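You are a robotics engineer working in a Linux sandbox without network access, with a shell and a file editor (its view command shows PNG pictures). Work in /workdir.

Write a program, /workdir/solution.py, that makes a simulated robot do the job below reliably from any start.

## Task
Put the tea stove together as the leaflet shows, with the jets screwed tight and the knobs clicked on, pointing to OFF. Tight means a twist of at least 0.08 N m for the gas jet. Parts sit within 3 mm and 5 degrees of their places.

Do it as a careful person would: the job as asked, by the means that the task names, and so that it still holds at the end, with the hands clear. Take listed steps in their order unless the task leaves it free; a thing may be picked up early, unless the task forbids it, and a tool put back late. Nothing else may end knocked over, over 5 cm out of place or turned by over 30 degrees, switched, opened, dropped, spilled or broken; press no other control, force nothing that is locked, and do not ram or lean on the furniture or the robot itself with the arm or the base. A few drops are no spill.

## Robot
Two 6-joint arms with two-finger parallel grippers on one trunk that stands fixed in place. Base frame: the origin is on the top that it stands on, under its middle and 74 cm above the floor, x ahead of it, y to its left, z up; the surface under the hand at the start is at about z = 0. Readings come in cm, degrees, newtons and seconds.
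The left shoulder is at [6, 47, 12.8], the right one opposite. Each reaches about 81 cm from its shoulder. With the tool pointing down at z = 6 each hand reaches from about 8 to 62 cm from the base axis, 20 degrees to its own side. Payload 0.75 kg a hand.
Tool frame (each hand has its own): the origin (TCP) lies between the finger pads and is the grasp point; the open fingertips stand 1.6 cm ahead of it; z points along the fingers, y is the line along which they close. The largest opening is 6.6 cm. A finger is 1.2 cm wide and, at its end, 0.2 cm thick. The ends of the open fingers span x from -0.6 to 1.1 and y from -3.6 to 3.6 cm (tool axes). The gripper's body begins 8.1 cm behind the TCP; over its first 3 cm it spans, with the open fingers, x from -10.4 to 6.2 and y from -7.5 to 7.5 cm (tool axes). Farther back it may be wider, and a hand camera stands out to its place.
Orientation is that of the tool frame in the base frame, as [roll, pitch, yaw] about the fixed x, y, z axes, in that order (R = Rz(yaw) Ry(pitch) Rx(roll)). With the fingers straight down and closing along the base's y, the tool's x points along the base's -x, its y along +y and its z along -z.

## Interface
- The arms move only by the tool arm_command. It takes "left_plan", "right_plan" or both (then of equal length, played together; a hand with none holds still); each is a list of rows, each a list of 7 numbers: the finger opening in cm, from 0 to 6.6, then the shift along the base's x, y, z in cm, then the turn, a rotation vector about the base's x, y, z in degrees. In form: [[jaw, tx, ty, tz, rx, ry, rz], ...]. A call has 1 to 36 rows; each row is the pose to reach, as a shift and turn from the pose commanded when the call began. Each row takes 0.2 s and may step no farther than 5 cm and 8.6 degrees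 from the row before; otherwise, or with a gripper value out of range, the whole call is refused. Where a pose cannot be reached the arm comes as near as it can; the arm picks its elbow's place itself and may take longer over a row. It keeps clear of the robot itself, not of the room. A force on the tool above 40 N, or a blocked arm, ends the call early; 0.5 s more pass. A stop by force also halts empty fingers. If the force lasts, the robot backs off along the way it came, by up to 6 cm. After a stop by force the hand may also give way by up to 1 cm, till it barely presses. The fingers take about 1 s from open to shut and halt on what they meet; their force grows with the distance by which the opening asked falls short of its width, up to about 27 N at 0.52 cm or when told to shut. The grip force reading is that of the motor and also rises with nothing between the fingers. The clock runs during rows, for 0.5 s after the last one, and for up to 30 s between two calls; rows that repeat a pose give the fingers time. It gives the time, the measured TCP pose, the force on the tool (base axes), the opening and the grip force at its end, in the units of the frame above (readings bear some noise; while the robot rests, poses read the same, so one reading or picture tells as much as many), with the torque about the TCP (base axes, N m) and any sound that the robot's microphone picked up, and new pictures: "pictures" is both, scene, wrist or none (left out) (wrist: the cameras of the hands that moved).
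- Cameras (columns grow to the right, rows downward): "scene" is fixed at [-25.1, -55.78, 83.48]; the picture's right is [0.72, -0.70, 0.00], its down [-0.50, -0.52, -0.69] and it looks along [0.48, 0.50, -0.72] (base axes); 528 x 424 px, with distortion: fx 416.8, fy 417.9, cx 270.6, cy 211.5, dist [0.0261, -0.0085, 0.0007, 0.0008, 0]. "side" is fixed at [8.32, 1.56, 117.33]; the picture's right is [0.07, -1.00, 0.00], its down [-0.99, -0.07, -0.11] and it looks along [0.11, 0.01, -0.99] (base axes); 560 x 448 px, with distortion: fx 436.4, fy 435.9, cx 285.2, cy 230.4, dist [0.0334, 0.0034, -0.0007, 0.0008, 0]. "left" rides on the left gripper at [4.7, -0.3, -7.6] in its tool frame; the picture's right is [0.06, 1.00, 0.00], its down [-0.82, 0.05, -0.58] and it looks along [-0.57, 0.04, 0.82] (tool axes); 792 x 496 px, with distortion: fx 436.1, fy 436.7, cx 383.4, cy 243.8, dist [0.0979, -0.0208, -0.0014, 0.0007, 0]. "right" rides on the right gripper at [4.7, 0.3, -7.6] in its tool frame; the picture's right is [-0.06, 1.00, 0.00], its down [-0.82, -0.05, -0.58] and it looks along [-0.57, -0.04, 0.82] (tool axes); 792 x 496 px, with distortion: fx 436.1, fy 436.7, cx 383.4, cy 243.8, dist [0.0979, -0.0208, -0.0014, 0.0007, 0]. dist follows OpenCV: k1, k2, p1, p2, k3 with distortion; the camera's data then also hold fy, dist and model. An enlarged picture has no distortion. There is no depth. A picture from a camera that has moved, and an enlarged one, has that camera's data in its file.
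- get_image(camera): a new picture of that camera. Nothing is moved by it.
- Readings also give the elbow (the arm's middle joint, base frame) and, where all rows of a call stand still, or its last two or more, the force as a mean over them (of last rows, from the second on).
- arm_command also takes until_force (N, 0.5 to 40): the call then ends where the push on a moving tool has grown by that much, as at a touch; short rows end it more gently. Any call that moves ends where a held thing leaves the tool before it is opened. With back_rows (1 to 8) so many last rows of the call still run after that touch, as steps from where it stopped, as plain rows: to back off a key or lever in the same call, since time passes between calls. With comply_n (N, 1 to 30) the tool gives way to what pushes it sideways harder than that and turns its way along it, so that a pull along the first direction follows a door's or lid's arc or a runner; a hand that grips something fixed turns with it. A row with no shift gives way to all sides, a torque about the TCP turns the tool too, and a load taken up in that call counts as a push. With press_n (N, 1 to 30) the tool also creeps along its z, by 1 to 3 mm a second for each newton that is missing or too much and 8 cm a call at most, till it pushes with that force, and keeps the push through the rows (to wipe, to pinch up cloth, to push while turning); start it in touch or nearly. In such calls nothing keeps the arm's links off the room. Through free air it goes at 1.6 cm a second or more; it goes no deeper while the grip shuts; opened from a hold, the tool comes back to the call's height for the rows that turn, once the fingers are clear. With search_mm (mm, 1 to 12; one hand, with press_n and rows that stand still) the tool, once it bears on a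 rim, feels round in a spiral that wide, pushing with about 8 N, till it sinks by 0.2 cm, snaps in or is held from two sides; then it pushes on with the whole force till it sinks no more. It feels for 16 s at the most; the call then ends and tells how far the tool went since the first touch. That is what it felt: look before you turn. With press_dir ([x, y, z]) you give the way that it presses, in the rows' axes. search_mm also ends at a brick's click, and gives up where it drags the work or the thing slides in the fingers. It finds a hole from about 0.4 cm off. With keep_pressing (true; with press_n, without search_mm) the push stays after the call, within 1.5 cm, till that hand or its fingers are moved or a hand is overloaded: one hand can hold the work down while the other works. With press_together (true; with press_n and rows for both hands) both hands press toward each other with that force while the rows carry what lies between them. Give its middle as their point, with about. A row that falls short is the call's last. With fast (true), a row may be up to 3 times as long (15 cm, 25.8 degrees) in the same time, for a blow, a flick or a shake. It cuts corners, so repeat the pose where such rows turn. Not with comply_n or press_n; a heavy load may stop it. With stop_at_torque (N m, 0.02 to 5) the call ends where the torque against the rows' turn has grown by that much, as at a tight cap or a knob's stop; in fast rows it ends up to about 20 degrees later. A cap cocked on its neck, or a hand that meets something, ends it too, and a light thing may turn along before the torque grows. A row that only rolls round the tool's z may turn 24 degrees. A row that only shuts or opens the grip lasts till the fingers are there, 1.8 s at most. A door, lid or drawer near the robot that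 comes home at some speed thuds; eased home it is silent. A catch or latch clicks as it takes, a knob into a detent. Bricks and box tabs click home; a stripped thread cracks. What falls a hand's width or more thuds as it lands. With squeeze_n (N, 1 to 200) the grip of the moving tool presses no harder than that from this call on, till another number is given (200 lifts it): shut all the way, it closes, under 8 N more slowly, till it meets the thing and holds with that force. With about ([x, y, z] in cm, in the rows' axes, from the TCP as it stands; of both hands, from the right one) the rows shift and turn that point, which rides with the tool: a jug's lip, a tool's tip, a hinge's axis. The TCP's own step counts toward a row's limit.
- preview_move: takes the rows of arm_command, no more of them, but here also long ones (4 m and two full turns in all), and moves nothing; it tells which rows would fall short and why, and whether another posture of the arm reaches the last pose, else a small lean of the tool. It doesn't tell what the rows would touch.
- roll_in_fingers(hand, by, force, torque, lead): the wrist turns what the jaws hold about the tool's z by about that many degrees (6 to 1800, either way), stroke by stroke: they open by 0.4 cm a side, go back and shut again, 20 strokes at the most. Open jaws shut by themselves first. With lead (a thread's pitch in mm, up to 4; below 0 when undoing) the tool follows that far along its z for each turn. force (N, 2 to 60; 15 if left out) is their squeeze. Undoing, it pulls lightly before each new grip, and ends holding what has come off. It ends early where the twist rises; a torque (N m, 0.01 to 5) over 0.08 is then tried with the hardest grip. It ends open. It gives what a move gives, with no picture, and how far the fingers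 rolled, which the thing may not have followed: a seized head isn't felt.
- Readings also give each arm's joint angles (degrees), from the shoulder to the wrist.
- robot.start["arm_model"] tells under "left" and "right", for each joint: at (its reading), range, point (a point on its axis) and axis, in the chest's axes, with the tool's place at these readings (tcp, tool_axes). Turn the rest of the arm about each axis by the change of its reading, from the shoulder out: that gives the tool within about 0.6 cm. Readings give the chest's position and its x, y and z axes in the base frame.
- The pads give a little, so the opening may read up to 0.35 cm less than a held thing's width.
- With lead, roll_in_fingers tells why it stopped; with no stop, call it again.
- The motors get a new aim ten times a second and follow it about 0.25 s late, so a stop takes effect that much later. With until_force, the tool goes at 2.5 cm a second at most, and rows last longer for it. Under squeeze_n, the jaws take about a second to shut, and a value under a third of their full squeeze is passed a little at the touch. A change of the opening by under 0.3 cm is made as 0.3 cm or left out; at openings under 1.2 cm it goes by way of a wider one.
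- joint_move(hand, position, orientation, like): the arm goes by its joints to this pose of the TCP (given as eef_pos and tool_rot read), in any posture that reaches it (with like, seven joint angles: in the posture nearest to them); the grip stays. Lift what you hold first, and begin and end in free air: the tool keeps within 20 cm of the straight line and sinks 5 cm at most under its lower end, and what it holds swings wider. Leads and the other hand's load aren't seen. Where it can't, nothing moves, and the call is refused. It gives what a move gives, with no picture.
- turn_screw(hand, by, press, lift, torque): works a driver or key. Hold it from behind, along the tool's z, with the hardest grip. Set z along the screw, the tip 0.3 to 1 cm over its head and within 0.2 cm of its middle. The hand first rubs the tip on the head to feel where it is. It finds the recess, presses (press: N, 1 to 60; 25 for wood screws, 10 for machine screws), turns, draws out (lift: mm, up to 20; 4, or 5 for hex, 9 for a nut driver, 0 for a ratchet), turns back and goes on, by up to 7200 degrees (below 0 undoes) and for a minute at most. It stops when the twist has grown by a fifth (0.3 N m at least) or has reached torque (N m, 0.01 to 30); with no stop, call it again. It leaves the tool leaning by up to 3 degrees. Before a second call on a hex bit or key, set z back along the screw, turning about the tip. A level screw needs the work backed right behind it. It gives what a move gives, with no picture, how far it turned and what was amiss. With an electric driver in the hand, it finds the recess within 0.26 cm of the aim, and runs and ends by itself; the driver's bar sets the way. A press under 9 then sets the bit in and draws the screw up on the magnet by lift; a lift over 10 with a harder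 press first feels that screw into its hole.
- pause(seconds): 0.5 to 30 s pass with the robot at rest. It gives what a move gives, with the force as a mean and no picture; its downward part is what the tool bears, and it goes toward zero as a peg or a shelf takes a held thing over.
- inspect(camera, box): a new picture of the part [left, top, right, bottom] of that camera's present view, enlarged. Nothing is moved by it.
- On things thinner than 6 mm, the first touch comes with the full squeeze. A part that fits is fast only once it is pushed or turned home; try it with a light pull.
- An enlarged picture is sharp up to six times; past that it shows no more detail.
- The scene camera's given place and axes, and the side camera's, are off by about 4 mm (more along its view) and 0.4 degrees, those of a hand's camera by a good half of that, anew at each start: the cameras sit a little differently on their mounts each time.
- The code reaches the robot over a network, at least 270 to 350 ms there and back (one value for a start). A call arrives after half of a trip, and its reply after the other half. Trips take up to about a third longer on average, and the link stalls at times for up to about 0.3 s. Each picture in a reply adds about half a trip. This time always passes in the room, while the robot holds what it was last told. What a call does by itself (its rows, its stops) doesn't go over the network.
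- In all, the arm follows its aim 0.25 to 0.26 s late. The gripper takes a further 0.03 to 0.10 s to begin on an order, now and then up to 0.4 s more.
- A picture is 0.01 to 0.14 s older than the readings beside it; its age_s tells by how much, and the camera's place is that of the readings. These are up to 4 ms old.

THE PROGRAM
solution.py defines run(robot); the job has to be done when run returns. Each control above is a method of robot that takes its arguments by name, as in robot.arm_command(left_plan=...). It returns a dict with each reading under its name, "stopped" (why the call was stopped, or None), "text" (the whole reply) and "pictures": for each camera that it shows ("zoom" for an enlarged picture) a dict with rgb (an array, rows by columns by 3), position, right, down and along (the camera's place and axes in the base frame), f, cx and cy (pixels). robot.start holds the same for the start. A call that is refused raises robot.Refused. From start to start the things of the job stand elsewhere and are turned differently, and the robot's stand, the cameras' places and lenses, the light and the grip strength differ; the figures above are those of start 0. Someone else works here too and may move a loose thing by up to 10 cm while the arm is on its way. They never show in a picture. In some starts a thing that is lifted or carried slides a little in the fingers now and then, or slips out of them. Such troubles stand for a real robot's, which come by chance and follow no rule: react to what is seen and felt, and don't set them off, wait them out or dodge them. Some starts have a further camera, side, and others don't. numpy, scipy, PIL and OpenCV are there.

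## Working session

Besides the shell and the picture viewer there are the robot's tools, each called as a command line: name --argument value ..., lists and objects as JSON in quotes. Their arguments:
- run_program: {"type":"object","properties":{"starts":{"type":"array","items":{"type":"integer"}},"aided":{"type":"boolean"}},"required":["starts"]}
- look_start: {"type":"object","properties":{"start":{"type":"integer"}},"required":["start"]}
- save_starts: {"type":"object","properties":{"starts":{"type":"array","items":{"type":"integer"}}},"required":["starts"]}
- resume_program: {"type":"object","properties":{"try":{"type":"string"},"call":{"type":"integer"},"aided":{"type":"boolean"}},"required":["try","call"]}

Start 0 reads:
time_s: 0.0
left_eef_pos: [31.57, 35.59, 33.04]
left_tool_rot: [179.8, -0.7, 179.9]
left_wrist_force: [-0.6, 0.4, -0.4]
left_wrist_torque: [-0.01, 0.0, 0.0]
left_width: 6.59
left_grasp_force: 0.0
left_joint angles: [24.0, -11.6, 0.0, 82.8, 0.1, 109.5, 23.9]
left_elbow: [5.78, 47.11, 43.4]
right_eef_pos: [39.56, -46.94, 20.38]
right_tool_rot: [179.9, -0.8, -180.0]
right_wrist_force: [-0.7, -0.7, 0.3]
right_wrist_torque: [-0.01, -0.07, -0.02]
right_width: 6.59
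right_grasp_force: 0.0
right_joint angles: [0.0, -3.8, 0.0, 99.1, 0.1, 85.5, 0.0]
right_elbow: [9.99, -47.02, 43.1]
chest position: [-0.0, -0.0, 12.8]
chest axes: [[1.0, 0.0, 0.0], [0.0, 1.0, 0.0], [0.0, 0.0, 1.0]]
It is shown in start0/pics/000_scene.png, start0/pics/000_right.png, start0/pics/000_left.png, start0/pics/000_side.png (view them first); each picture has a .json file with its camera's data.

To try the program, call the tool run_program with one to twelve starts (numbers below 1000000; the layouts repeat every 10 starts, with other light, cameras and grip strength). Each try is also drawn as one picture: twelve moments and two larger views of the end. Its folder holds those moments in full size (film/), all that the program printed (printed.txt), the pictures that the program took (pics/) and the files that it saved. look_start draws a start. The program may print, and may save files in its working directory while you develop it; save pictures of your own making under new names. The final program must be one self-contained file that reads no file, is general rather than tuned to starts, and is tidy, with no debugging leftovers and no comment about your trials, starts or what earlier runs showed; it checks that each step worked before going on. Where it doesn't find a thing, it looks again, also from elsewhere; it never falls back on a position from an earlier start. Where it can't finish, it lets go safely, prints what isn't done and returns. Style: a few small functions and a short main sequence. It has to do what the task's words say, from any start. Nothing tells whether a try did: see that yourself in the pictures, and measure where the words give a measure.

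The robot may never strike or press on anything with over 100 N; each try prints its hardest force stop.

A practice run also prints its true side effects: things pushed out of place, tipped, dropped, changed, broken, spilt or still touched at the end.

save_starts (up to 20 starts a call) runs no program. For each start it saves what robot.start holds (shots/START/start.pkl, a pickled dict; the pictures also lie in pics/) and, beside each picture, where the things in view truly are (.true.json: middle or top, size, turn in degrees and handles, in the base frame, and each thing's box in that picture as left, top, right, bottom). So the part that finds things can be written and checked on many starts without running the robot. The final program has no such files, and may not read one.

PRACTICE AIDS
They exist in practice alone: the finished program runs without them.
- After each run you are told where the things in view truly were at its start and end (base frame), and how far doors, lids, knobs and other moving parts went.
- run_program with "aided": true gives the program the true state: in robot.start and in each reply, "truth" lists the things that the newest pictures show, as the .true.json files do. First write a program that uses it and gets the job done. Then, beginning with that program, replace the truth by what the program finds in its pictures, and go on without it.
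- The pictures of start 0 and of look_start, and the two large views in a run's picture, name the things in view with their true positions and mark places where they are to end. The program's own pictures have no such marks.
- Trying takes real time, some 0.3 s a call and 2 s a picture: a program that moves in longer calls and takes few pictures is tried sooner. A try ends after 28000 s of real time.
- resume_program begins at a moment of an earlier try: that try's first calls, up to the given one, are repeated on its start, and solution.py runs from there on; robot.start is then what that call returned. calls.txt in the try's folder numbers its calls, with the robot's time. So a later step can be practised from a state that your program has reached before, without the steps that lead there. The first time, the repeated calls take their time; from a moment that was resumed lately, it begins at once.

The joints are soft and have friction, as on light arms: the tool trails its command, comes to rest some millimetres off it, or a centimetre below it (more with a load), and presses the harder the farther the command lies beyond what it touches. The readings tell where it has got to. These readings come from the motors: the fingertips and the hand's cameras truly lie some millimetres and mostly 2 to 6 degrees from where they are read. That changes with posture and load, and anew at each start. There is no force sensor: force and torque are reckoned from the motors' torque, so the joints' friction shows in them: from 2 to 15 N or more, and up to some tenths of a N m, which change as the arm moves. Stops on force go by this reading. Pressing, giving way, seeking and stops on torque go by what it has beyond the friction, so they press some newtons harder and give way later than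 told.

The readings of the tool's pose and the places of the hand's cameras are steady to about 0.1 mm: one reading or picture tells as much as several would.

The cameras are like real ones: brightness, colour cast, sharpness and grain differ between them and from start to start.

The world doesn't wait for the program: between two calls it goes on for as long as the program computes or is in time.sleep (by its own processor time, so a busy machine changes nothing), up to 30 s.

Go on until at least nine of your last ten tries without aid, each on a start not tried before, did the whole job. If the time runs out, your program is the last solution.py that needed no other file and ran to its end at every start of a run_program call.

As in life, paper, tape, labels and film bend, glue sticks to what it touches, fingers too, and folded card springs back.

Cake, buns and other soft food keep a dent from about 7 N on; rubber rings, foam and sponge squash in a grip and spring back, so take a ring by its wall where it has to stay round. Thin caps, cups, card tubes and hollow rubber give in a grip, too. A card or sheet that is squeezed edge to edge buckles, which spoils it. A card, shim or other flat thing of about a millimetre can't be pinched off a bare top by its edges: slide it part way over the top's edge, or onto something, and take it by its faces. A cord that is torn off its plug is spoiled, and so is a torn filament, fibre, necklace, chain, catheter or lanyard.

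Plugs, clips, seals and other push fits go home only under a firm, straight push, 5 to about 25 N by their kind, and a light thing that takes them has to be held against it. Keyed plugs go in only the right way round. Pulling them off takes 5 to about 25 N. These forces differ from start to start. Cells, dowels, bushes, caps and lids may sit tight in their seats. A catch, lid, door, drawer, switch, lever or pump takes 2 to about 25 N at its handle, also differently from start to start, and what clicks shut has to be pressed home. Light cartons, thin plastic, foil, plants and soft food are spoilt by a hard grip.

```bash
cd /workdir; ls -laR . | head -50; cat start0/pics/*.json
```

```text
.:
total 16
drwxr-xr-x  4 agent agent 4096 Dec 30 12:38 .
drwxr-xr-x 22 root  root  4096 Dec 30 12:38 ..
drwxr-xr-x  2 agent agent 4096 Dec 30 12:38 pics
drwxr-xr-x  3 agent agent 4096 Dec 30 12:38 start0

./pics:
total 8
drwxr-xr-x 2 agent agent 4096 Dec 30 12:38 .
drwxr-xr-x 4 agent agent 4096 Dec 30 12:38 ..

./start0:
total 12
drwxr-xr-x 3 agent agent 4096 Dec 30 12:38 .
drwxr-xr-x 4 agent agent 4096 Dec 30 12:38 ..
drwxr-xr-x 2 agent agent 4096 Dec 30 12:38 pics

./start0/pics:
total 1604
drwxr-xr-x 2 agent agent   4096 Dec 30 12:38 .
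drwxr-xr-x 3 agent agent   4096 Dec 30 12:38 ..
-rw-r--r-- 1 agent agent    274 Jan  1  1970 000_left.json
-rw-r--r-- 1 agent agent 523452 Jan  1  1970 000_left.png
-rw-r--r-- 1 agent agent    271 Jan  1  1970 000_right.json
-rw-r--r-- 1 agent agent 417337 Jan  1  1970 000_right.png
-rw-r--r-- 1 agent agent    270 Jan  1  1970 000_scene.json
-rw-r--r-- 1 agent agent 358097 Jan  1  1970 000_scene.png
-rw-r--r-- 1 agent agent    272 Jan  1  1970 000_side.json
-rw-r--r-- 1 agent agent 312901 Jan  1  1970 000_side.png
{"position": [26.99, 35.36, 40.68], "right": [-0.0576, 0.9983, 0.0058], "down": [0.8242, 0.0443, 0.5645], "along": [0.5633, 0.0373, -0.8255], "f": 436.1, "cx": 383.4, "cy": 243.8, "fy": 436.7, "dist": [0.0979, -0.0208, -0.0014, 0.0007, 0], "model": "radial", "age_s": 0.027}{"position": [34.97, -46.61, 28.05], "right": [0.061, 0.9982, 0.001], "down": [0.8248, -0.051, 0.563], "along": [0.562, -0.0335, -0.8265], "f": 436.1, "cx": 383.4, "cy": 243.8, "fy": 436.7, "dist": [0.0979, -0.0208, -0.0014, 0.0007, 0], "model": "radial", "age_s": 0.026}{"position": [-25.1, -55.78, 83.48], "right": [0.7157, -0.6985, 0.0], "down": [-0.5036, -0.516, -0.693], "along": [0.484, 0.4959, -0.721], "f": 416.8, "cx": 270.6, "cy": 211.5, "fy": 417.9, "dist": [0.0261, -0.0085, 0.0007, 0.0008, 0], "model": "radial", "age_s": 0.059}{"position": [8.32, 1.56, 117.33], "right": [0.0668, -0.9978, 0.0], "down": [-0.9913, -0.0664, -0.1137], "along": [0.1134, 0.0076, -0.9935], "f": 436.4, "cx": 285.2, "cy": 230.4, "fy": 435.9, "dist": [0.0334, 0.0034, -0.0007, 0.0008, 0], "model": "radial", "age_s": 0.065}
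```

View /workdir/start0/pics/000_scene.png

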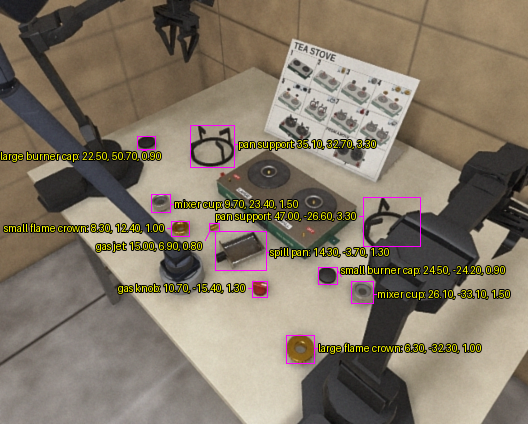

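View /workdir/start0/pics/000_side.png

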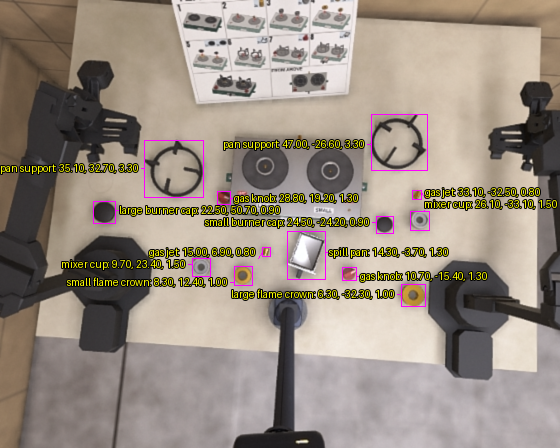

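View /workdir/start0/pics/000_left.png

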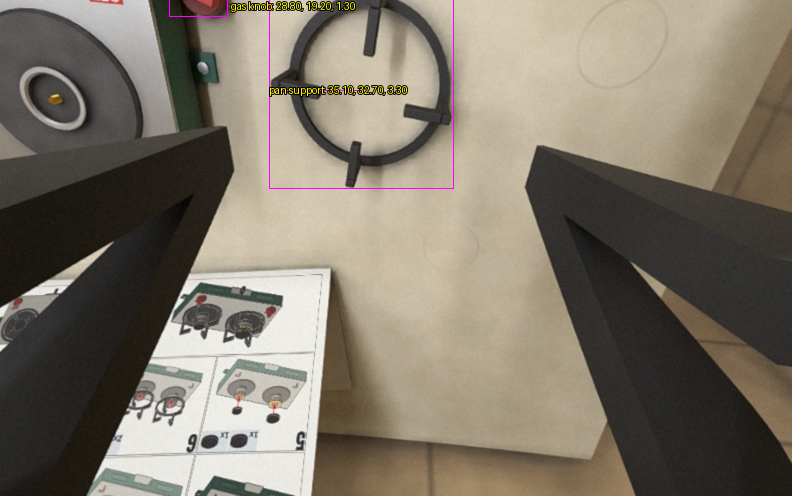

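View /workdir/start0/pics/000_right.png

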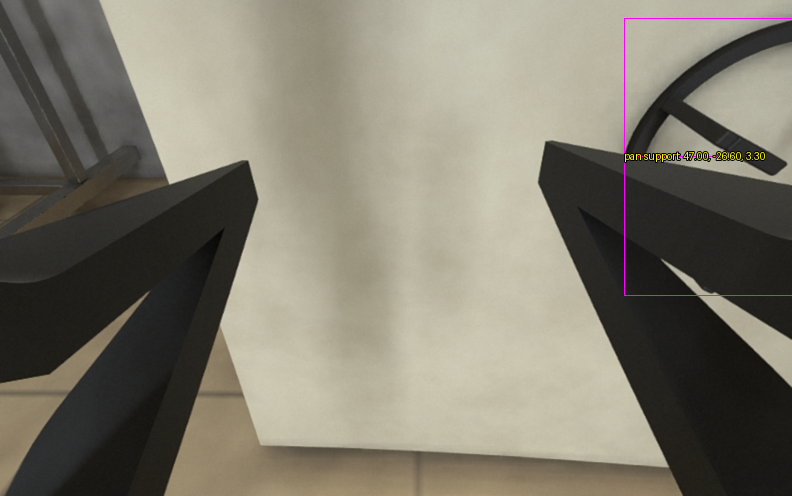

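save_starts --starts '[0,1,2,3,4,5,6,7,8,9,10,11,12,13,14,15,16,17,18,19]'

```text
shots/0: start.pkl, pics/000_scene.true.json, pics/000_right.true.json, pics/000_left.true.json, pics/000_side.true.json
shots/1: start.pkl, pics/000_scene.true.json, pics/000_right.true.json, pics/000_left.true.json, pics/000_side.true.json
shots/2: start.pkl, pics/000_scene.true.json, pics/000_right.true.json, pics/000_left.true.json, pics/000_side.true.json
shots/3: start.pkl, pics/000_scene.true.json, pics/000_right.true.json, pics/000_left.true.json, pics/000_side.true.json
shots/4: start.pkl, pics/000_scene.true.json, pics/000_right.true.json, pics/000_left.true.json, pics/000_side.true.json
shots/5: start.pkl, pics/000_scene.true.json, pics/000_right.true.json, pics/000_left.true.json, pics/000_side.true.json
shots/6: start.pkl, pics/000_scene.true.json, pics/000_right.true.json, pics/000_left.true.json, pics/000_side.true.json
shots/7: start.pkl, pics/000_scene.true.json, pics/000_right.true.json, pics/000_left.true.json, pics/000_side.true.json
shots/8: start.pkl, pics/000_scene.true.json, pics/000_right.true.json, pics/000_left.true.json, pics/000_side.true.json
shots/9: start.pkl, pics/000_scene.true.json, pics/000_right.true.json, pics/000_left.true.json, pics/000_side.true.json
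shots/10: start.pkl, pics/000_scene.true.json, pics/000_right.true.json, pics/000_left.true.json, pics/000_side.true.json
shots/11: start.pkl, pics/000_scene.true.json, pics/000_right.true.json, pics/000_left.true.json, pics/000_side.true.json
shots/12: start.pkl, pics/000_scene.true.json, pics/000_right.true.json, pics/000_left.true.json, pics/000_side.true.json
shots/13: start.pkl, pics/000_scene.true.json, pics/000_right.true.json, pics/000_left.true.json, pics/000_side.true.json
shots/14: start.pkl, pics/000_scene.true.json, pics/000_right.true.json, pics/000_left.true.json, pics/000_side.true.json
shots/15: start.pkl, pics/000_scene.true.json, pics/000_right.true.json, pics/000_left.true.json, pics/000_side.true.json
shots/16: start.pkl, pics/000_scene.true.json, pics/000_right.true.json, pics/000_left.true.json, pics/000_side.true.json
shots/17: start.pkl, pics/000_scene.true.json, pics/000_right.true.json, pics/000_left.true.json, pics/000_side.true.json
shots/18: start.pkl, pics/000_scene.true.json, pics/000_right.true.json, pics/000_left.true.json, pics/000_side.true.json
shots/19: start.pkl, pics/000_scene.true.json, pics/000_right.true.json, pics/000_left.true.json, pics/000_side.true.json
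```

```bash
cd /workdir; nproc; free -g; python3 -c "import cv2, scipy, numpy, sys; print(cv2.__version__, scipy.__version__, numpy.__version__, sys.version)"; pip list 2>/dev/null
```

```text
2
               total        used        free      shared  buff/cache   available
Mem:               3           0           3           0           0           3
Swap:              0           0           0
4.12.0 1.16.1 2.3.5 3.13.15 (main, Aug  5 2026, 12:25:43) [GCC 15.3.0]
```

```bash
cd /workdir; mkdir -p v; python3 -c "
import pickle,cv2,numpy as np
for cam in ['side','scene']:
  ims=[]
  for i in range(20):
    s=pickle.load(open(f'shots/{i}/start.pkl','rb'))
    if cam=='side': print(i,list(s['pictures']),[s['pictures'][c]['rgb'].shape for c in s['pictures']], s['left_eef_pos'],s['right_eef_pos'], s['chest position'], s['pictures']['scene']['position'], s['pictures'].get('side',{}).get('position'))
    if cam in s['pictures']:
        im=cv2.resize(s['pictures'][cam]['rgb'][:,:,::-1],(560,448))
    else: im=np.zeros((448,560,3),np.uint8)
    cv2.putText(im,str(i),(5,25),0,1,(0,255,255),2)
    ims.append(im)
  cv2.imwrite(f'v/{cam}_a.png',np.vstack([np.hstack(ims[r*3:r*3+3]) for r in range(3)]))
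  cv2.imwrite(f'v/{cam}_b.png',np.vstack([np.hstack(ims[9+r*3:9+r*3+3]) for r in range(3)]))
"
cat > solution.py <<'E'
def run(robot):
    r = robot.inspect(camera="side", box=[165, 0, 365, 110])
    r = robot.inspect(camera="scene", box=[260, 30, 425, 185])
    r = robot.inspect(camera="side", box=[220, 120, 380, 240])
    r = robot.inspect(camera="scene", box=[205, 140, 365, 280])
    print(r["text"])
    print({k:(v if k!='rgb' else v.shape) for k,v in r["pictures"]["zoom"].items()})
E
```

```text
0 ['scene', 'right', 'left', 'side'] [(424, 528, 3), (496, 792, 3), (496, 792, 3), (448, 560, 3)] [31.57, 35.59, 33.04] [39.56, -46.94, 20.38] [-0.0, -0.0, 12.8] [-25.1  -55.78  83.48] [  8.32   1.56 117.33]
1 ['scene', 'right', 'left', 'side'] [(424, 528, 3), (496, 792, 3), (496, 792, 3), (448, 560, 3)] [26.83, 32.15, 35.97] [39.54, -46.97, 20.36] [0.0, 0.0, 12.79] [57.67 80.68 78.03] [ 17.05  -5.93 118.47]
2 ['scene', 'right', 'left', 'side'] [(424, 528, 3), (496, 792, 3), (496, 792, 3), (448, 560, 3)] [27.79, 31.34, 34.63] [28.8, -2.45, 23.41] [-0.01, 0.0, 12.79] [61.74 62.26 85.98] [  0.82 -12.73 115.79]
3 ['scene', 'right', 'left', 'side'] [(424, 528, 3), (496, 792, 3), (496, 792, 3), (448, 560, 3)] [28.95, 20.31, 27.86] [28.91, -0.45, 23.42] [0.01, -0.0, 12.8] [ 53.13 -84.73  66.3 ] [  4.97  -3.75 112.76]
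4 ['scene', 'right', 'left', 'side'] [(424, 528, 3), (496, 792, 3), (496, 792, 3), (448, 560, 3)] [40.07, 43.54, 26.9] [39.52, -46.99, 20.3] [0.0, -0.01, 12.79] [-34.09 -54.85  78.2 ] [ 28.7   -8.22 121.89]
5 ['scene', 'right', 'left', 'side'] [(424, 528, 3), (496, 792, 3), (496, 792, 3), (448, 560, 3)] [30.67, 17.51, 23.6] [34.12, -8.93, 23.47] [-0.0, -0.01, 12.79] [-19.26 -94.88 108.24] [ -6.39 -10.76 108.02]
6 ['scene', 'right', 'left', 'side'] [(424, 528, 3), (496, 792, 3), (496, 792, 3), (448, 560, 3)] [36.89, 46.67, 28.23] [39.54, -47.04, 20.33] [0.0, -0.0, 12.79] [-22.59 -71.87 122.78] [  2.65   6.33 120.39]
7 ['scene', 'right', 'left', 'side'] [(424, 528, 3), (496, 792, 3), (496, 792, 3), (448, 560, 3)] [26.89, 23.07, 32.73] [39.55, -46.98, 20.36] [0.0, -0.01, 12.82] [-32.81  46.58  81.38] [  5.87  -7.22 119.04]
8 ['scene', 'right', 'left', 'side'] [(424, 528, 3), (496, 792, 3), (496, 792, 3), (448, 560, 3)] [36.3, 47.43, 32.61] [39.56, -47.05, 20.35] [-0.0, -0.01, 12.78] [ -70.1  -111.05  112.04] [-20.42 -16.66 145.77]
9 ['scene', 'right', 'left', 'side'] [(424, 528, 3), (496, 792, 3), (496, 792, 3), (448, 560, 3)] [32.58, 26.23, 28.79] [34.7, -6.6, 23.41] [0.0, -0.01, 12.81] [ -26.25 -108.94   85.58] [  0.16  35.7  145.97]
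10 ['scene', 'right', 'left', 'side'] [(424, 528, 3), (496, 792, 3), (496, 792, 3), (448, 560, 3)] [33.71, 42.05, 34.15] [39.56, -46.94, 20.38] [-0.0, -0.0, 12.81] [-39.96  56.77  75.67] [ 13.08 -34.83 110.12]
11 ['scene', 'right', 'left', 'side'] [(424, 528, 3), (496, 792, 3), (496, 792, 3), (448, 560, 3)] [34.76, 46.17, 31.78] [39.55, -46.97, 20.34] [0.0, 0.01, 12.8] [  6.71 -84.51 119.8 ] [  9.6  -22.38 114.11]
12 ['scene', 'right', 'left', 'side'] [(424, 528, 3), (496, 792, 3), (496, 792, 3), (448, 560, 3)] [41.54, 37.85, 23.59] [28.92, -0.8, 23.41] [0.0, 0.02, 12.81] [-34.87 -85.26 109.42] [ -4.19  -6.89 150.92]
13 ['scene', 'right', 'left', 'side'] [(424, 528, 3), (496, 792, 3), (496, 792, 3), (448, 560, 3)] [31.52, 27.51, 27.41] [34.87, -5.7, 23.42] [-0.01, -0.0, 12.81] [-13.98  48.92  87.72] [  4.73 -35.24 144.63]
14 ['scene', 'right', 'left', 'side'] [(424, 528, 3), (496, 792, 3), (496, 792, 3), (448, 560, 3)] [27.05, 31.98, 35.08] [39.54, -47.01, 20.29] [0.0, -0.01, 12.78] [-19.43 -41.95  99.32] [ 16.47  35.83 117.12]
15 ['scene', 'right', 'left', 'side'] [(424, 528, 3), (496, 792, 3), (496, 792, 3), (448, 560, 3)] [29.32, 19.79, 31.13] [34.54, -6.92, 23.43] [-0.0, -0.0, 12.79] [-9.09 30.08 95.87] [ 10.77 -32.14 110.89]
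16 ['scene', 'right', 'left', 'side'] [(424, 528, 3), (496, 792, 3), (496, 792, 3), (448, 560, 3)] [28.16, 34.21, 27.23] [39.52, -47.03, 20.32] [-0.01, 0.0, 12.79] [-24.9  -70.2  122.97] [-19.41   4.   150.59]
17 ['scene', 'right', 'left', 'side'] [(424, 528, 3), (496, 792, 3), (496, 792, 3), (448, 560, 3)] [35.96, 34.06, 28.02] [39.55, -46.96, 20.34] [-0.03, -0.01, 12.8] [73.51 69.22 73.13] [-41.11  87.27  91.49]
18 ['scene', 'right', 'left', 'side'] [(424, 528, 3), (496, 792, 3), (496, 792, 3), (448, 560, 3)] [29.79, 41.43, 30.41] [39.56, -47.04, 20.36] [0.0, 0.0, 12.79] [  7.31 -67.83  88.55] [  5.14  -2.33 118.27]
19 ['scene', 'right', 'left', 'side'] [(424, 528, 3), (496, 792, 3), (496, 792, 3), (448, 560, 3)] [39.58, 30.76, 23.57] [28.82, -2.38, 26.25] [-0.01, 0.02, 12.8] [ 8.81 66.06 88.58] [ 10.39 -15.98 118.03]
```

run_program --starts '[0]' --aided true

```text
start 0: the program ran to its end; ended at 2 s after 4 calls; force stops 0; side effects: none; picture: runs/002_start0/film.png
truly, at the start (base frame, cm): pan support middle [35.1, 32.7, 3.3], turned -142.0 degrees; mixer cup middle [9.7, 23.4, 1.5], turned 100.0 degrees; large flame crown middle [6.3, -32.3, 1.0], turned 170.0 degrees; large burner cap middle [22.5, 50.7, 0.9], turned 11.0 degrees; pan support middle [47.0, -26.6, 3.3], turned 16.0 degrees; mixer cup middle [26.1, -33.1, 1.5], turned 5.0 degrees; small flame crown middle [8.3, 12.4, 1.0], turned -176.0 degrees; small burner cap middle [24.5, -24.2, 0.9], turned -174.0 degrees; spill pan middle [14.3, -3.7, 1.3], turned -106.0 degrees; gas jet middle [15.0, 6.9, 0.8], turned 169.0 degrees; gas knob middle [28.8, 19.2, 1.3], turned 160.0 degrees; gas jet middle [33.1, -32.5, 0.8], turned -31.0 degrees; gas knob middle [10.7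, -15.4, 1.3], turned -150.0 degrees
truly, at the end (base frame, cm): pan support middle [35.1, 32.7, 3.3], turned -142.0 degrees; mixer cup middle [9.7, 23.4, 1.5], turned 100.0 degrees; large flame crown middle [6.3, -32.3, 1.0], turned 170.0 degrees; large burner cap middle [22.5, 50.7, 0.9], turned 11.0 degrees; pan support middle [47.0, -26.6, 3.3], turned 16.0 degrees; mixer cup middle [26.1, -33.1, 1.5], turned 5.0 degrees; small flame crown middle [8.3, 12.4, 1.0], turned -176.0 degrees; small burner cap middle [24.5, -24.2, 0.9], turned -174.0 degrees; spill pan middle [14.3, -3.7, 1.3], turned -106.0 degrees; gas jet middle [15.0, 6.9, 0.8], turned 169.0 degrees; gas knob middle [28.8, 19.2, 1.3], turned 160.0 degrees; gas jet middle [33.1, -32.5, 0.8], turned -31.0 degrees; gas knob middle [10.7, -15.4, 1.3], turned -150.0 degrees
3.05 times; it has an f, cx and cy of its own
{'position': array([-25.1 , -55.78,  83.48]), 'right': array([ 0.7157, -0.6985,  0.    ]), 'down': array([-0.5036, -0.516 , -0.693 ]), 'along': array([ 0.484 ,  0.4959, -0.721 ]), 'f': 1269.2, 'cx': 220.2, 'cy': 217.1, 'age_s': 0.078, 'rgb': (425, 528, 3)}
```

```bash
cd /workdir; ls -R runs | head -60; cat runs/002_start0/calls.txt
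```

```text
runs:
002_start0

runs/002_start0:
calls.txt
film
film.png
pics
printed.txt
solution.py

runs/002_start0/film:
00_0s.png
01_0s.png
02_0s.png
03_0s.png
04_0s.png
05_0s.png
06_2s.png
07_2s.png
08_2s.png
09_2s.png
10_2s.png
11_2s.png

runs/002_start0/pics:
000_left.json
000_left.png
000_right.json
000_right.png
000_scene.json
000_scene.png
000_side.json
000_side.png
001_zoom.json
001_zoom.png
002_zoom.json
002_zoom.png
003_zoom.json
003_zoom.png
004_zoom.json
004_zoom.png
1 0.2 s inspect
2 0.6 s inspect
3 1.1 s inspect
4 1.5 s inspect
```

View /workdir/v/side_a.png

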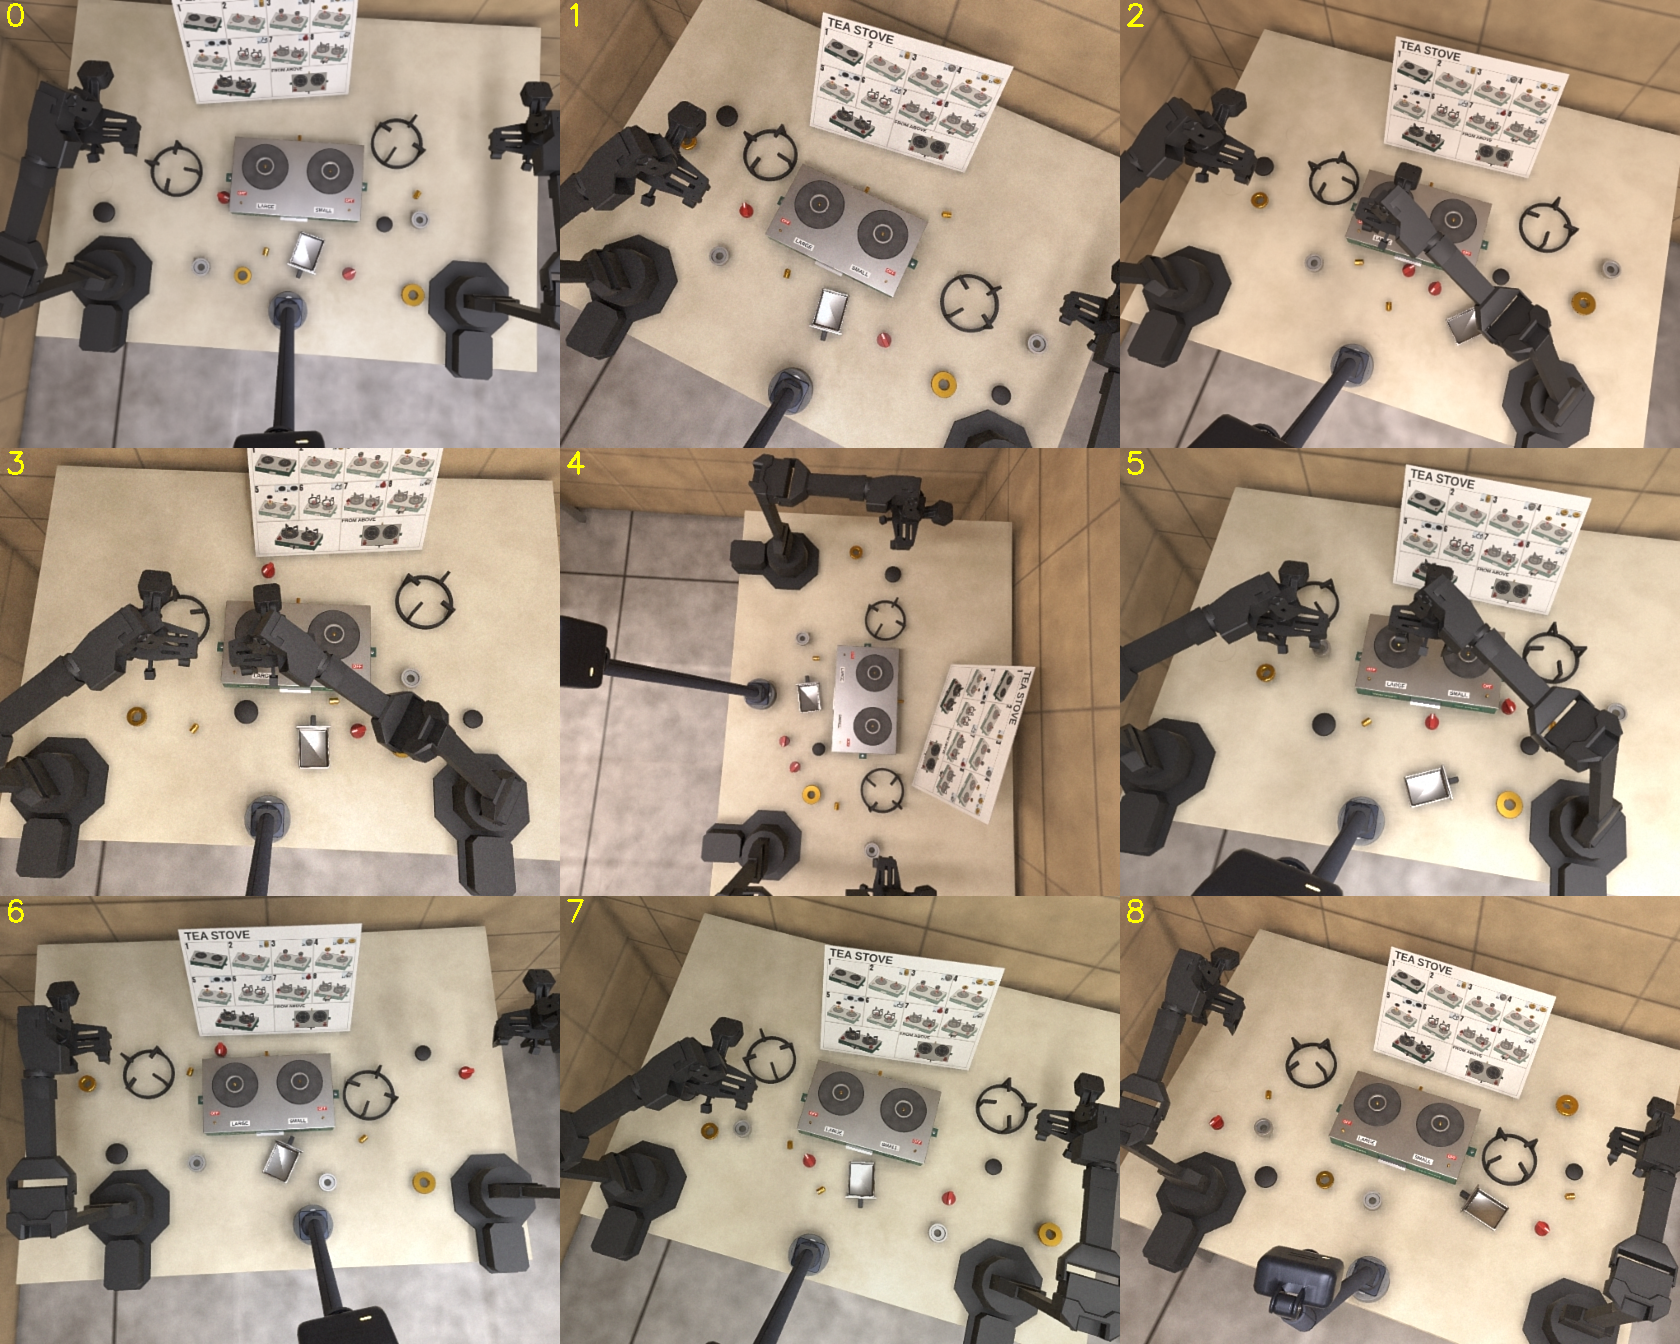

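View /workdir/runs/002_start0/pics/002_zoom.png

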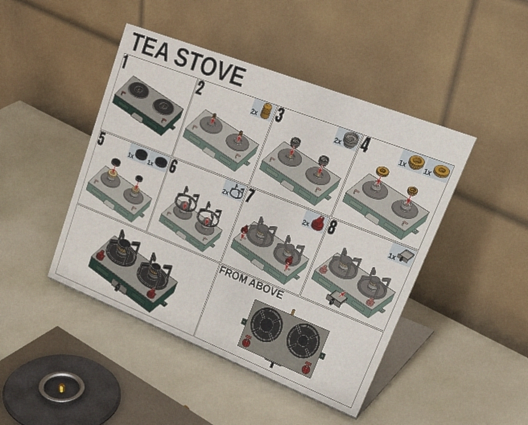

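View /workdir/runs/002_start0/pics/003_zoom.png

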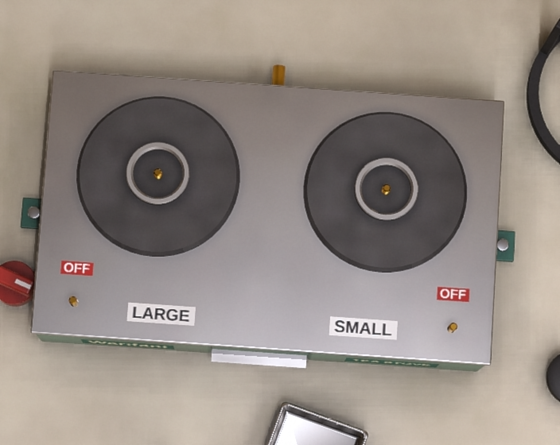

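View /workdir/runs/002_start0/pics/004_zoom.png

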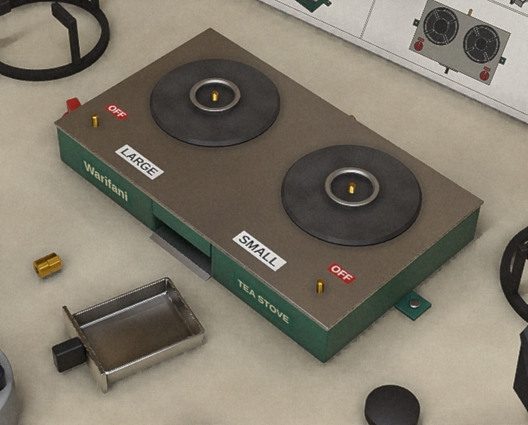

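View /workdir/runs/002_start0/film.png

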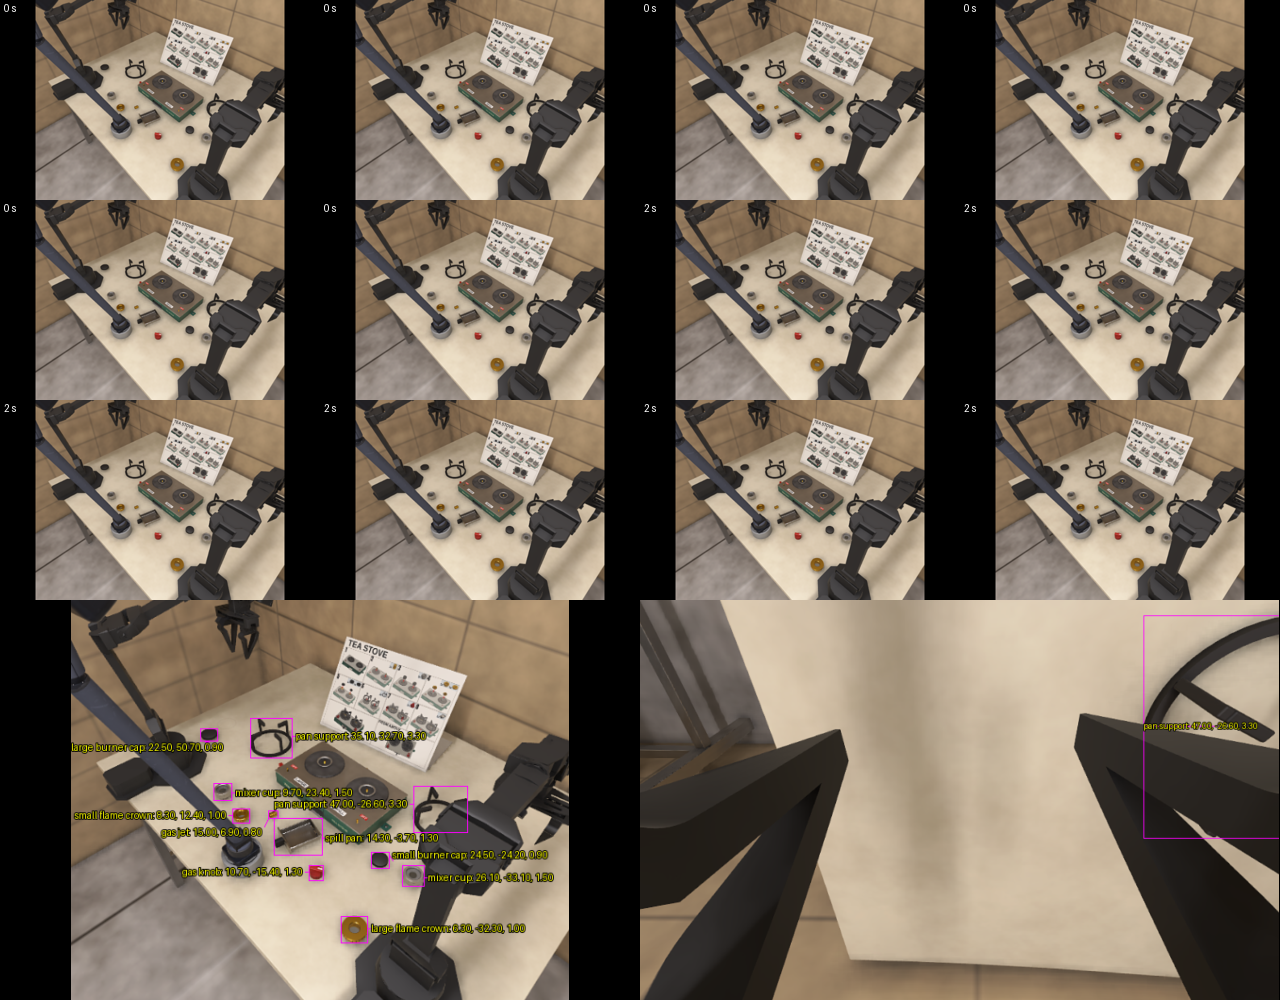

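```bash
cd /workdir; python3 -c "
import json,glob
for i in range(20):
    th={}
    for f in glob.glob(f'shots/{i}/pics/*.true.json'):
        for t in json.load(open(f))['things']:
            th[(t['name'],tuple(t['centre']))]=t
    if i<11:
      print('start',i,len(th))
      for k in sorted(th):
        t=th[k]; print('   ',t['name'],t['centre'],t['size'],t['yaw'],t['tilt'],{a:b for a,b in t.items() if a not in ('name','centre','size','yaw','tilt','box','foot_top_z')})
"
cat > solution.py <<'E'
import numpy as np
def proj(c, p):
    d = np.array(p) - c["position"]
    z = d @ c["along"]
    return c["cx"] + c["f"] * (d @ c["right"]) / z, c["cy"] + c["f"] * (d @ c["down"]) / z
def run(robot):
    for box in ([260,5,350,75],[340,20,430,90],[255,55,345,125],[330,65,420,135],[250,95,340,165],[325,110,415,180]):
        r = robot.inspect(camera="side", box=box)
    for cam in ("side","scene"):
        c = robot.start["pictures"][cam]
        for t in robot.start["truth"]:
            u, v = proj(c, t["centre"])
            try:
                robot.inspect(camera=cam, box=[int(u-44), int(v-35), int(u+44), int(v+35)])
                print(cam, t["name"])
            except robot.Refused as e:
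                print(e)
E
```

```text
start 0 13
    gas jet [15.0, 6.9, 0.8] [1.6, 1.6, 2.3] 169.0 90 {}
    gas jet [33.1, -32.5, 0.8] [1.6, 1.6, 2.3] -31.0 90 {}
    gas knob [10.7, -15.4, 1.3] [3.3, 3.4, 2.6] -150.0 0 {}
    gas knob [28.8, 19.2, 1.3] [3.3, 3.4, 2.6] 160.0 0 {}
    large burner cap [22.5, 50.7, 0.9] [5.6, 5.6, 1.8] 11.0 0 {}
    large flame crown [6.3, -32.3, 1.0] [5.6, 5.6, 2.0] 170.0 0 {}
    mixer cup [9.7, 23.4, 1.5] [4.5, 4.5, 3.0] 100.0 0 {}
    mixer cup [26.1, -33.1, 1.5] [4.5, 4.5, 3.0] 5.0 0 {}
    pan support [35.1, 32.7, 3.3] [13.8, 13.8, 6.6] -142.0 0 {}
    pan support [47.0, -26.6, 3.3] [13.8, 13.8, 6.6] 16.0 0 {}
    small burner cap [24.5, -24.2, 0.9] [4.3, 4.3, 1.8] -174.0 0 {}
    small flame crown [8.3, 12.4, 1.0] [4.3, 4.3, 2.0] -176.0 0 {}
    spill pan [14.3, -3.7, 1.3] [8.0, 12.0, 2.6] -106.0 0 {}
start 1 13
    gas jet [23.7, 13.5, 0.8] [1.6, 1.6, 2.3] -168.0 90 {}
    gas jet [54.4, -15.6, 0.8] [1.6, 1.6, 2.3] -73.0 90 {}
    gas knob [19.7, -14.6, 1.3] [3.3, 3.4, 2.6] -42.0 0 {}
    gas knob [33.2, 30.1, 1.3] [3.3, 3.4, 2.6] -54.0 0 {}
    large burner cap [53.6, 46.7, 0.9] [5.6, 5.6, 1.8] -110.0 0 {}
    large flame crown [16.6, -31.2, 1.0] [5.6, 5.6, 2.0] 156.0 0 {}
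    mixer cup [20.2, 30.1, 1.5] [4.5, 4.5, 3.0] 53.0 0 {}
    mixer cup [34.6, -46.8, 1.5] [4.5, 4.5, 3.0] -84.0 0 {}
    pan support [36.7, -29.4, 3.3] [13.8, 13.8, 6.6] 100.0 0 {}
    pan support [49.2, 31.7, 3.3] [13.8, 13.8, 6.6] 128.0 0 {}
    small burner cap [20.3, -44.0, 0.9] [4.3, 4.3, 1.8] 3.0 0 {}
    small flame crown [42.9, 52.3, 1.0] [4.3, 4.3, 2.0] 62.0 0 {}
    spill pan [19.0, -0.4, 1.3] [8.0, 12.0, 2.6] -79.0 0 {}
start 2 14
    gas jet [16.2, -3.9, 0.8] [1.6, 1.6, 2.3] 16.0 90 {}
    gas jet [25.1, 7.0, 0.8] [1.6, 1.6, 2.3] 106.0 90 {}
    gas knob [24.1, -13.9, 1.3] [3.3, 3.4, 2.6] 66.0 0 {}
    gas knob [26.8, -6.0, 1.3] [3.3, 3.4, 2.6] -132.0 0 {}
    large burner cap [43.3, 41.5, 0.9] [5.6, 5.6, 1.8] -96.0 0 {}
    large flame crown [31.5, -50.8, 1.0] [5.6, 5.6, 2.0] -22.0 0 {}
    leaflet [70.8, -8.9, 13.3] [42.0, 19.3, 26.5] -88.0 0 {}
    mixer cup [21.1, 17.9, 1.5] [4.5, 4.5, 3.0] -56.0 0 {}
    mixer cup [42.0, -55.6, 1.5] [4.5, 4.5, 3.0] 39.0 0 {}
    pan support [45.1, 21.3, 3.3] [13.8, 13.8, 6.6] 126.0 0 {}
    pan support [49.0, -37.7, 3.3] [13.8, 13.8, 6.6] -50.0 0 {}
    small burner cap [32.1, -29.4, 0.9] [4.3, 4.3, 1.8] 55.0 0 {}
    small flame crown [33.4, 38.4, 1.0] [4.3, 4.3, 2.0] -17.0 0 {}
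    spill pan [18.5, -25.2, 1.3] [8.0, 12.0, 2.6] 41.0 0 {}
start 3 13
    gas jet [19.4, 18.0, 0.8] [1.6, 1.6, 2.3] 147.0 90 {}
    gas jet [27.1, -14.2, 0.8] [1.6, 1.6, 2.3] 94.0 90 {}
    gas knob [20.2, -19.8, 1.3] [3.3, 3.4, 2.6] 19.0 0 {}
    gas knob [59.6, 2.8, 1.3] [3.3, 3.4, 2.6] 53.0 0 {}
    large burner cap [23.6, 6.2, 0.9] [5.6, 5.6, 1.8] 91.0 0 {}
    large flame crown [17.4, -29.8, 1.0] [5.6, 5.6, 2.0] 76.0 0 {}
    mixer cup [32.8, -31.8, 1.5] [4.5, 4.5, 3.0] -91.0 0 {}
    mixer cup [34.3, 39.3, 1.5] [4.5, 4.5, 3.0] -64.0 0 {}
    pan support [45.4, 23.5, 3.3] [13.8, 13.8, 6.6] 144.0 0 {}
    pan support [52.8, -35.9, 3.3] [13.8, 13.8, 6.6] -175.0 0 {}
    small burner cap [24.0, -46.1, 0.9] [4.3, 4.3, 1.8] -157.0 0 {}
    small flame crown [21.5, 31.3, 1.0] [4.3, 4.3, 2.0] 81.0 0 {}
    spill pan [17.2, -9.6, 1.3] [8.0, 12.0, 2.6] 93.0 0 {}
start 4 13
    gas jet [17.3, 13.2, 0.8] [1.6, 1.6, 2.3] 3.0 90 {}
    gas jet [26.9, -34.3, 0.8] [1.6, 1.6, 2.3] -91.0 90 {}
    gas knob [8.7, -14.8, 1.3] [3.3, 3.4, 2.6] 177.0 0 {}
    gas knob [12.7, -22.8, 1.3] [3.3, 3.4, 2.6] -39.0 0 {}
    large burner cap [42.0, 43.6, 0.9] [5.6, 5.6, 1.8] -11.0 0 {}
    large flame crown [18.6, -31.0, 1.0] [5.6, 5.6, 2.0] 174.0 0 {}
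    mixer cup [12.6, 19.4, 1.5] [4.5, 4.5, 3.0] -110.0 0 {}
    mixer cup [38.4, -46.5, 1.5] [4.5, 4.5, 3.0] 124.0 0 {}
    pan support [40.1, 27.5, 3.3] [13.8, 13.8, 6.6] -163.0 0 {}
    pan support [41.2, -28.8, 3.3] [13.8, 13.8, 6.6] -82.0 0 {}
    small burner cap [20.0, -16.8, 0.9] [4.3, 4.3, 1.8] 31.0 0 {}
    small flame crown [29.0, 50.7, 1.0] [4.3, 4.3, 2.0] -166.0 0 {}
    spill pan [15.7, 1.0, 1.3] [8.0, 12.0, 2.6] -171.0 0 {}
start 5 14
    gas jet [22.5, 3.3, 0.8] [1.6, 1.6, 2.3] -49.0 90 {}
    gas jet [28.3, -40.7, 0.8] [1.6, 1.6, 2.3] -2.0 90 {}
    gas knob [24.9, -12.3, 1.3] [3.3, 3.4, 2.6] -85.0 0 {}
    gas knob [31.6, -30.1, 1.3] [3.3, 3.4, 2.6] 118.0 0 {}
    large burner cap [20.4, 13.1, 0.9] [5.6, 5.6, 1.8] -160.0 0 {}
    large flame crown [8.6, -31.7, 1.0] [5.6, 5.6, 2.0] -132.0 0 {}
    leaflet [70.0, -18.3, 13.3] [42.0, 19.3, 26.5] -95.0 0 {}
    mixer cup [33.5, -54.9, 1.5] [4.5, 4.5, 3.0] 110.0 0 {}
    mixer cup [39.5, 17.8, 1.5] [4.5, 4.5, 3.0] 23.0 0 {}
    pan support [46.5, -39.6, 3.3] [13.8, 13.8, 6.6] 143.0 0 {}
    pan support [52.3, 23.4, 3.3] [13.8, 13.8, 6.6] 178.0 0 {}
    small burner cap [22.8, -35.6, 0.9] [4.3, 4.3, 1.8] 102.0 0 {}
    small flame crown [31.0, 30.1, 1.0] [4.3, 4.3, 2.0] 108.0 0 {}
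    spill pan [10.0, -14.3, 1.3] [8.0, 12.0, 2.6] 23.0 0 {}
start 6 13
    gas jet [21.6, -14.6, 0.8] [1.6, 1.6, 2.3] -52.0 90 {}
    gas jet [42.5, 31.1, 0.8] [1.6, 1.6, 2.3] 158.0 90 {}
    gas knob [38.7, -43.9, 1.3] [3.3, 3.4, 2.6] 3.0 0 {}
    gas knob [48.3, 22.7, 1.3] [3.3, 3.4, 2.6] 86.0 0 {}
    large burner cap [20.6, 50.5, 0.9] [5.6, 5.6, 1.8] -154.0 0 {}
    large flame crown [9.4, -29.4, 1.0] [5.6, 5.6, 2.0] 59.0 0 {}
    mixer cup [10.5, -4.4, 1.5] [4.5, 4.5, 3.0] 165.0 0 {}
    mixer cup [17.1, 29.3, 1.5] [4.5, 4.5, 3.0] 160.0 0 {}
    pan support [33.7, -17.2, 3.3] [13.8, 13.8, 6.6] 22.0 0 {}
    pan support [42.4, 42.5, 3.3] [13.8, 13.8, 6.6] 100.0 0 {}
    small burner cap [44.8, -32.9, 0.9] [4.3, 4.3, 1.8] 62.0 0 {}
    small flame crown [40.1, 58.7, 1.0] [4.3, 4.3, 2.0] 92.0 0 {}
    spill pan [17.6, 6.7, 1.3] [8.0, 12.0, 2.6] 63.0 0 {}
start 7 13
    gas jet [16.2, 1.8, 0.8] [1.6, 1.6, 2.3] 134.0 90 {}
    gas jet [25.6, 13.2, 0.8] [1.6, 1.6, 2.3] -162.0 90 {}
    gas knob [22.8, 6.9, 1.3] [3.3, 3.4, 2.6] -43.0 0 {}
    gas knob [23.1, -30.8, 1.3] [3.3, 3.4, 2.6] 93.0 0 {}
    large burner cap [32.3, 44.9, 0.9] [5.6, 5.6, 1.8] 23.0 0 {}
    large flame crown [21.1, -57.0, 1.0] [5.6, 5.6, 2.0] 108.0 0 {}
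    mixer cup [13.7, -29.7, 1.5] [4.5, 4.5, 3.0] 126.0 0 {}
    mixer cup [26.2, 26.4, 1.5] [4.5, 4.5, 3.0] -167.0 0 {}
    pan support [47.6, 25.6, 3.3] [13.8, 13.8, 6.6] -11.0 0 {}
    pan support [50.8, -39.6, 3.3] [13.8, 13.8, 6.6] 56.0 0 {}
    small burner cap [34.3, -40.3, 0.9] [4.3, 4.3, 1.8] 27.0 0 {}
    small flame crown [23.3, 34.8, 1.0] [4.3, 4.3, 2.0] 72.0 0 {}
    spill pan [20.4, -8.0, 1.3] [8.0, 12.0, 2.6] -77.0 0 {}
start 8 13
    gas jet [36.1, -39.5, 0.8] [1.6, 1.6, 2.3] -66.0 90 {}
    gas jet [36.7, 42.9, 0.8] [1.6, 1.6, 2.3] -160.0 90 {}
    gas knob [24.5, 52.0, 1.3] [3.3, 3.4, 2.6] 69.0 0 {}
    gas knob [25.9, -35.1, 1.3] [3.3, 3.4, 2.6] 154.0 0 {}
    large burner cap [15.1, 33.5, 0.9] [5.6, 5.6, 1.8] 3.0 0 {}
    large flame crown [60.1, -32.9, 1.0] [5.6, 5.6, 2.0] -90.0 0 {}
    mixer cup [18.1, 5.9, 1.5] [4.5, 4.5, 3.0] -80.0 0 {}
    mixer cup [26.9, 39.4, 1.5] [4.5, 4.5, 3.0] 99.0 0 {}
    pan support [40.7, -22.8, 3.3] [13.8, 13.8, 6.6] -90.0 0 {}
    pan support [49.0, 35.8, 3.3] [13.8, 13.8, 6.6] 17.0 0 {}
    small burner cap [42.7, -39.0, 0.9] [4.3, 4.3, 1.8] 39.0 0 {}
    small flame crown [19.4, 19.2, 1.0] [4.3, 4.3, 2.0] -106.0 0 {}
    spill pan [26.1, -19.6, 1.3] [8.0, 12.0, 2.6] 165.0 0 {}
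start 9 14
    gas jet [25.2, -3.7, 0.8] [1.6, 1.6, 2.3] 137.0 90 {}
    gas jet [34.2, -36.7, 0.8] [1.6, 1.6, 2.3] 5.0 90 {}
    gas knob [16.5, 1.2, 1.3] [3.3, 3.4, 2.6] -78.0 0 {}
    gas knob [21.3, -12.1, 1.3] [3.3, 3.4, 2.6] -74.0 0 {}
    large burner cap [40.3, 45.8, 0.9] [5.6, 5.6, 1.8] -97.0 0 {}
    large flame crown [30.5, -54.3, 1.0] [5.6, 5.6, 2.0] 144.0 0 {}
    leaflet [71.7, 7.3, 13.3] [42.0, 19.3, 26.5] -97.0 0 {}
    mixer cup [29.1, 39.5, 1.5] [4.5, 4.5, 3.0] -51.0 0 {}
    mixer cup [53.0, -16.7, 1.5] [4.5, 4.5, 3.0] -167.0 0 {}
    pan support [44.5, 30.7, 3.3] [13.8, 13.8, 6.6] 18.0 0 {}
    pan support [50.6, -35.4, 3.3] [13.8, 13.8, 6.6] 155.0 0 {}
    small burner cap [31.5, -30.3, 0.9] [4.3, 4.3, 1.8] -86.0 0 {}
    small flame crown [25.4, 1.9, 1.0] [4.3, 4.3, 2.0] 1.0 0 {}
    spill pan [18.7, -31.3, 1.3] [8.0, 12.0, 2.6] 100.0 0 {}
start 10 13
    gas jet [15.0, 6.9, 0.8] [1.6, 1.6, 2.3] 169.0 90 {}
    gas jet [33.1, -32.5, 0.8] [1.6, 1.6, 2.3] -31.0 90 {}
    gas knob [10.7, -15.4, 1.3] [3.3, 3.4, 2.6] -150.0 0 {}
    gas knob [28.8, 19.2, 1.3] [3.3, 3.4, 2.6] 160.0 0 {}
    large burner cap [22.5, 50.7, 0.9] [5.6, 5.6, 1.8] 11.0 0 {}
    large flame crown [6.3, -32.3, 1.0] [5.6, 5.6, 2.0] 170.0 0 {}
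    mixer cup [9.7, 23.4, 1.5] [4.5, 4.5, 3.0] 100.0 0 {}
    mixer cup [26.1, -33.1, 1.5] [4.5, 4.5, 3.0] 5.0 0 {}
    pan support [35.1, 32.7, 3.3] [13.8, 13.8, 6.6] -142.0 0 {}
    pan support [47.0, -26.6, 3.3] [13.8, 13.8, 6.6] 16.0 0 {}
    small burner cap [24.5, -24.2, 0.9] [4.3, 4.3, 1.8] -174.0 0 {}
    small flame crown [8.3, 12.4, 1.0] [4.3, 4.3, 2.0] -176.0 0 {}
    spill pan [14.3, -3.7, 1.3] [8.0, 12.0, 2.6] -106.0 0 {}
```

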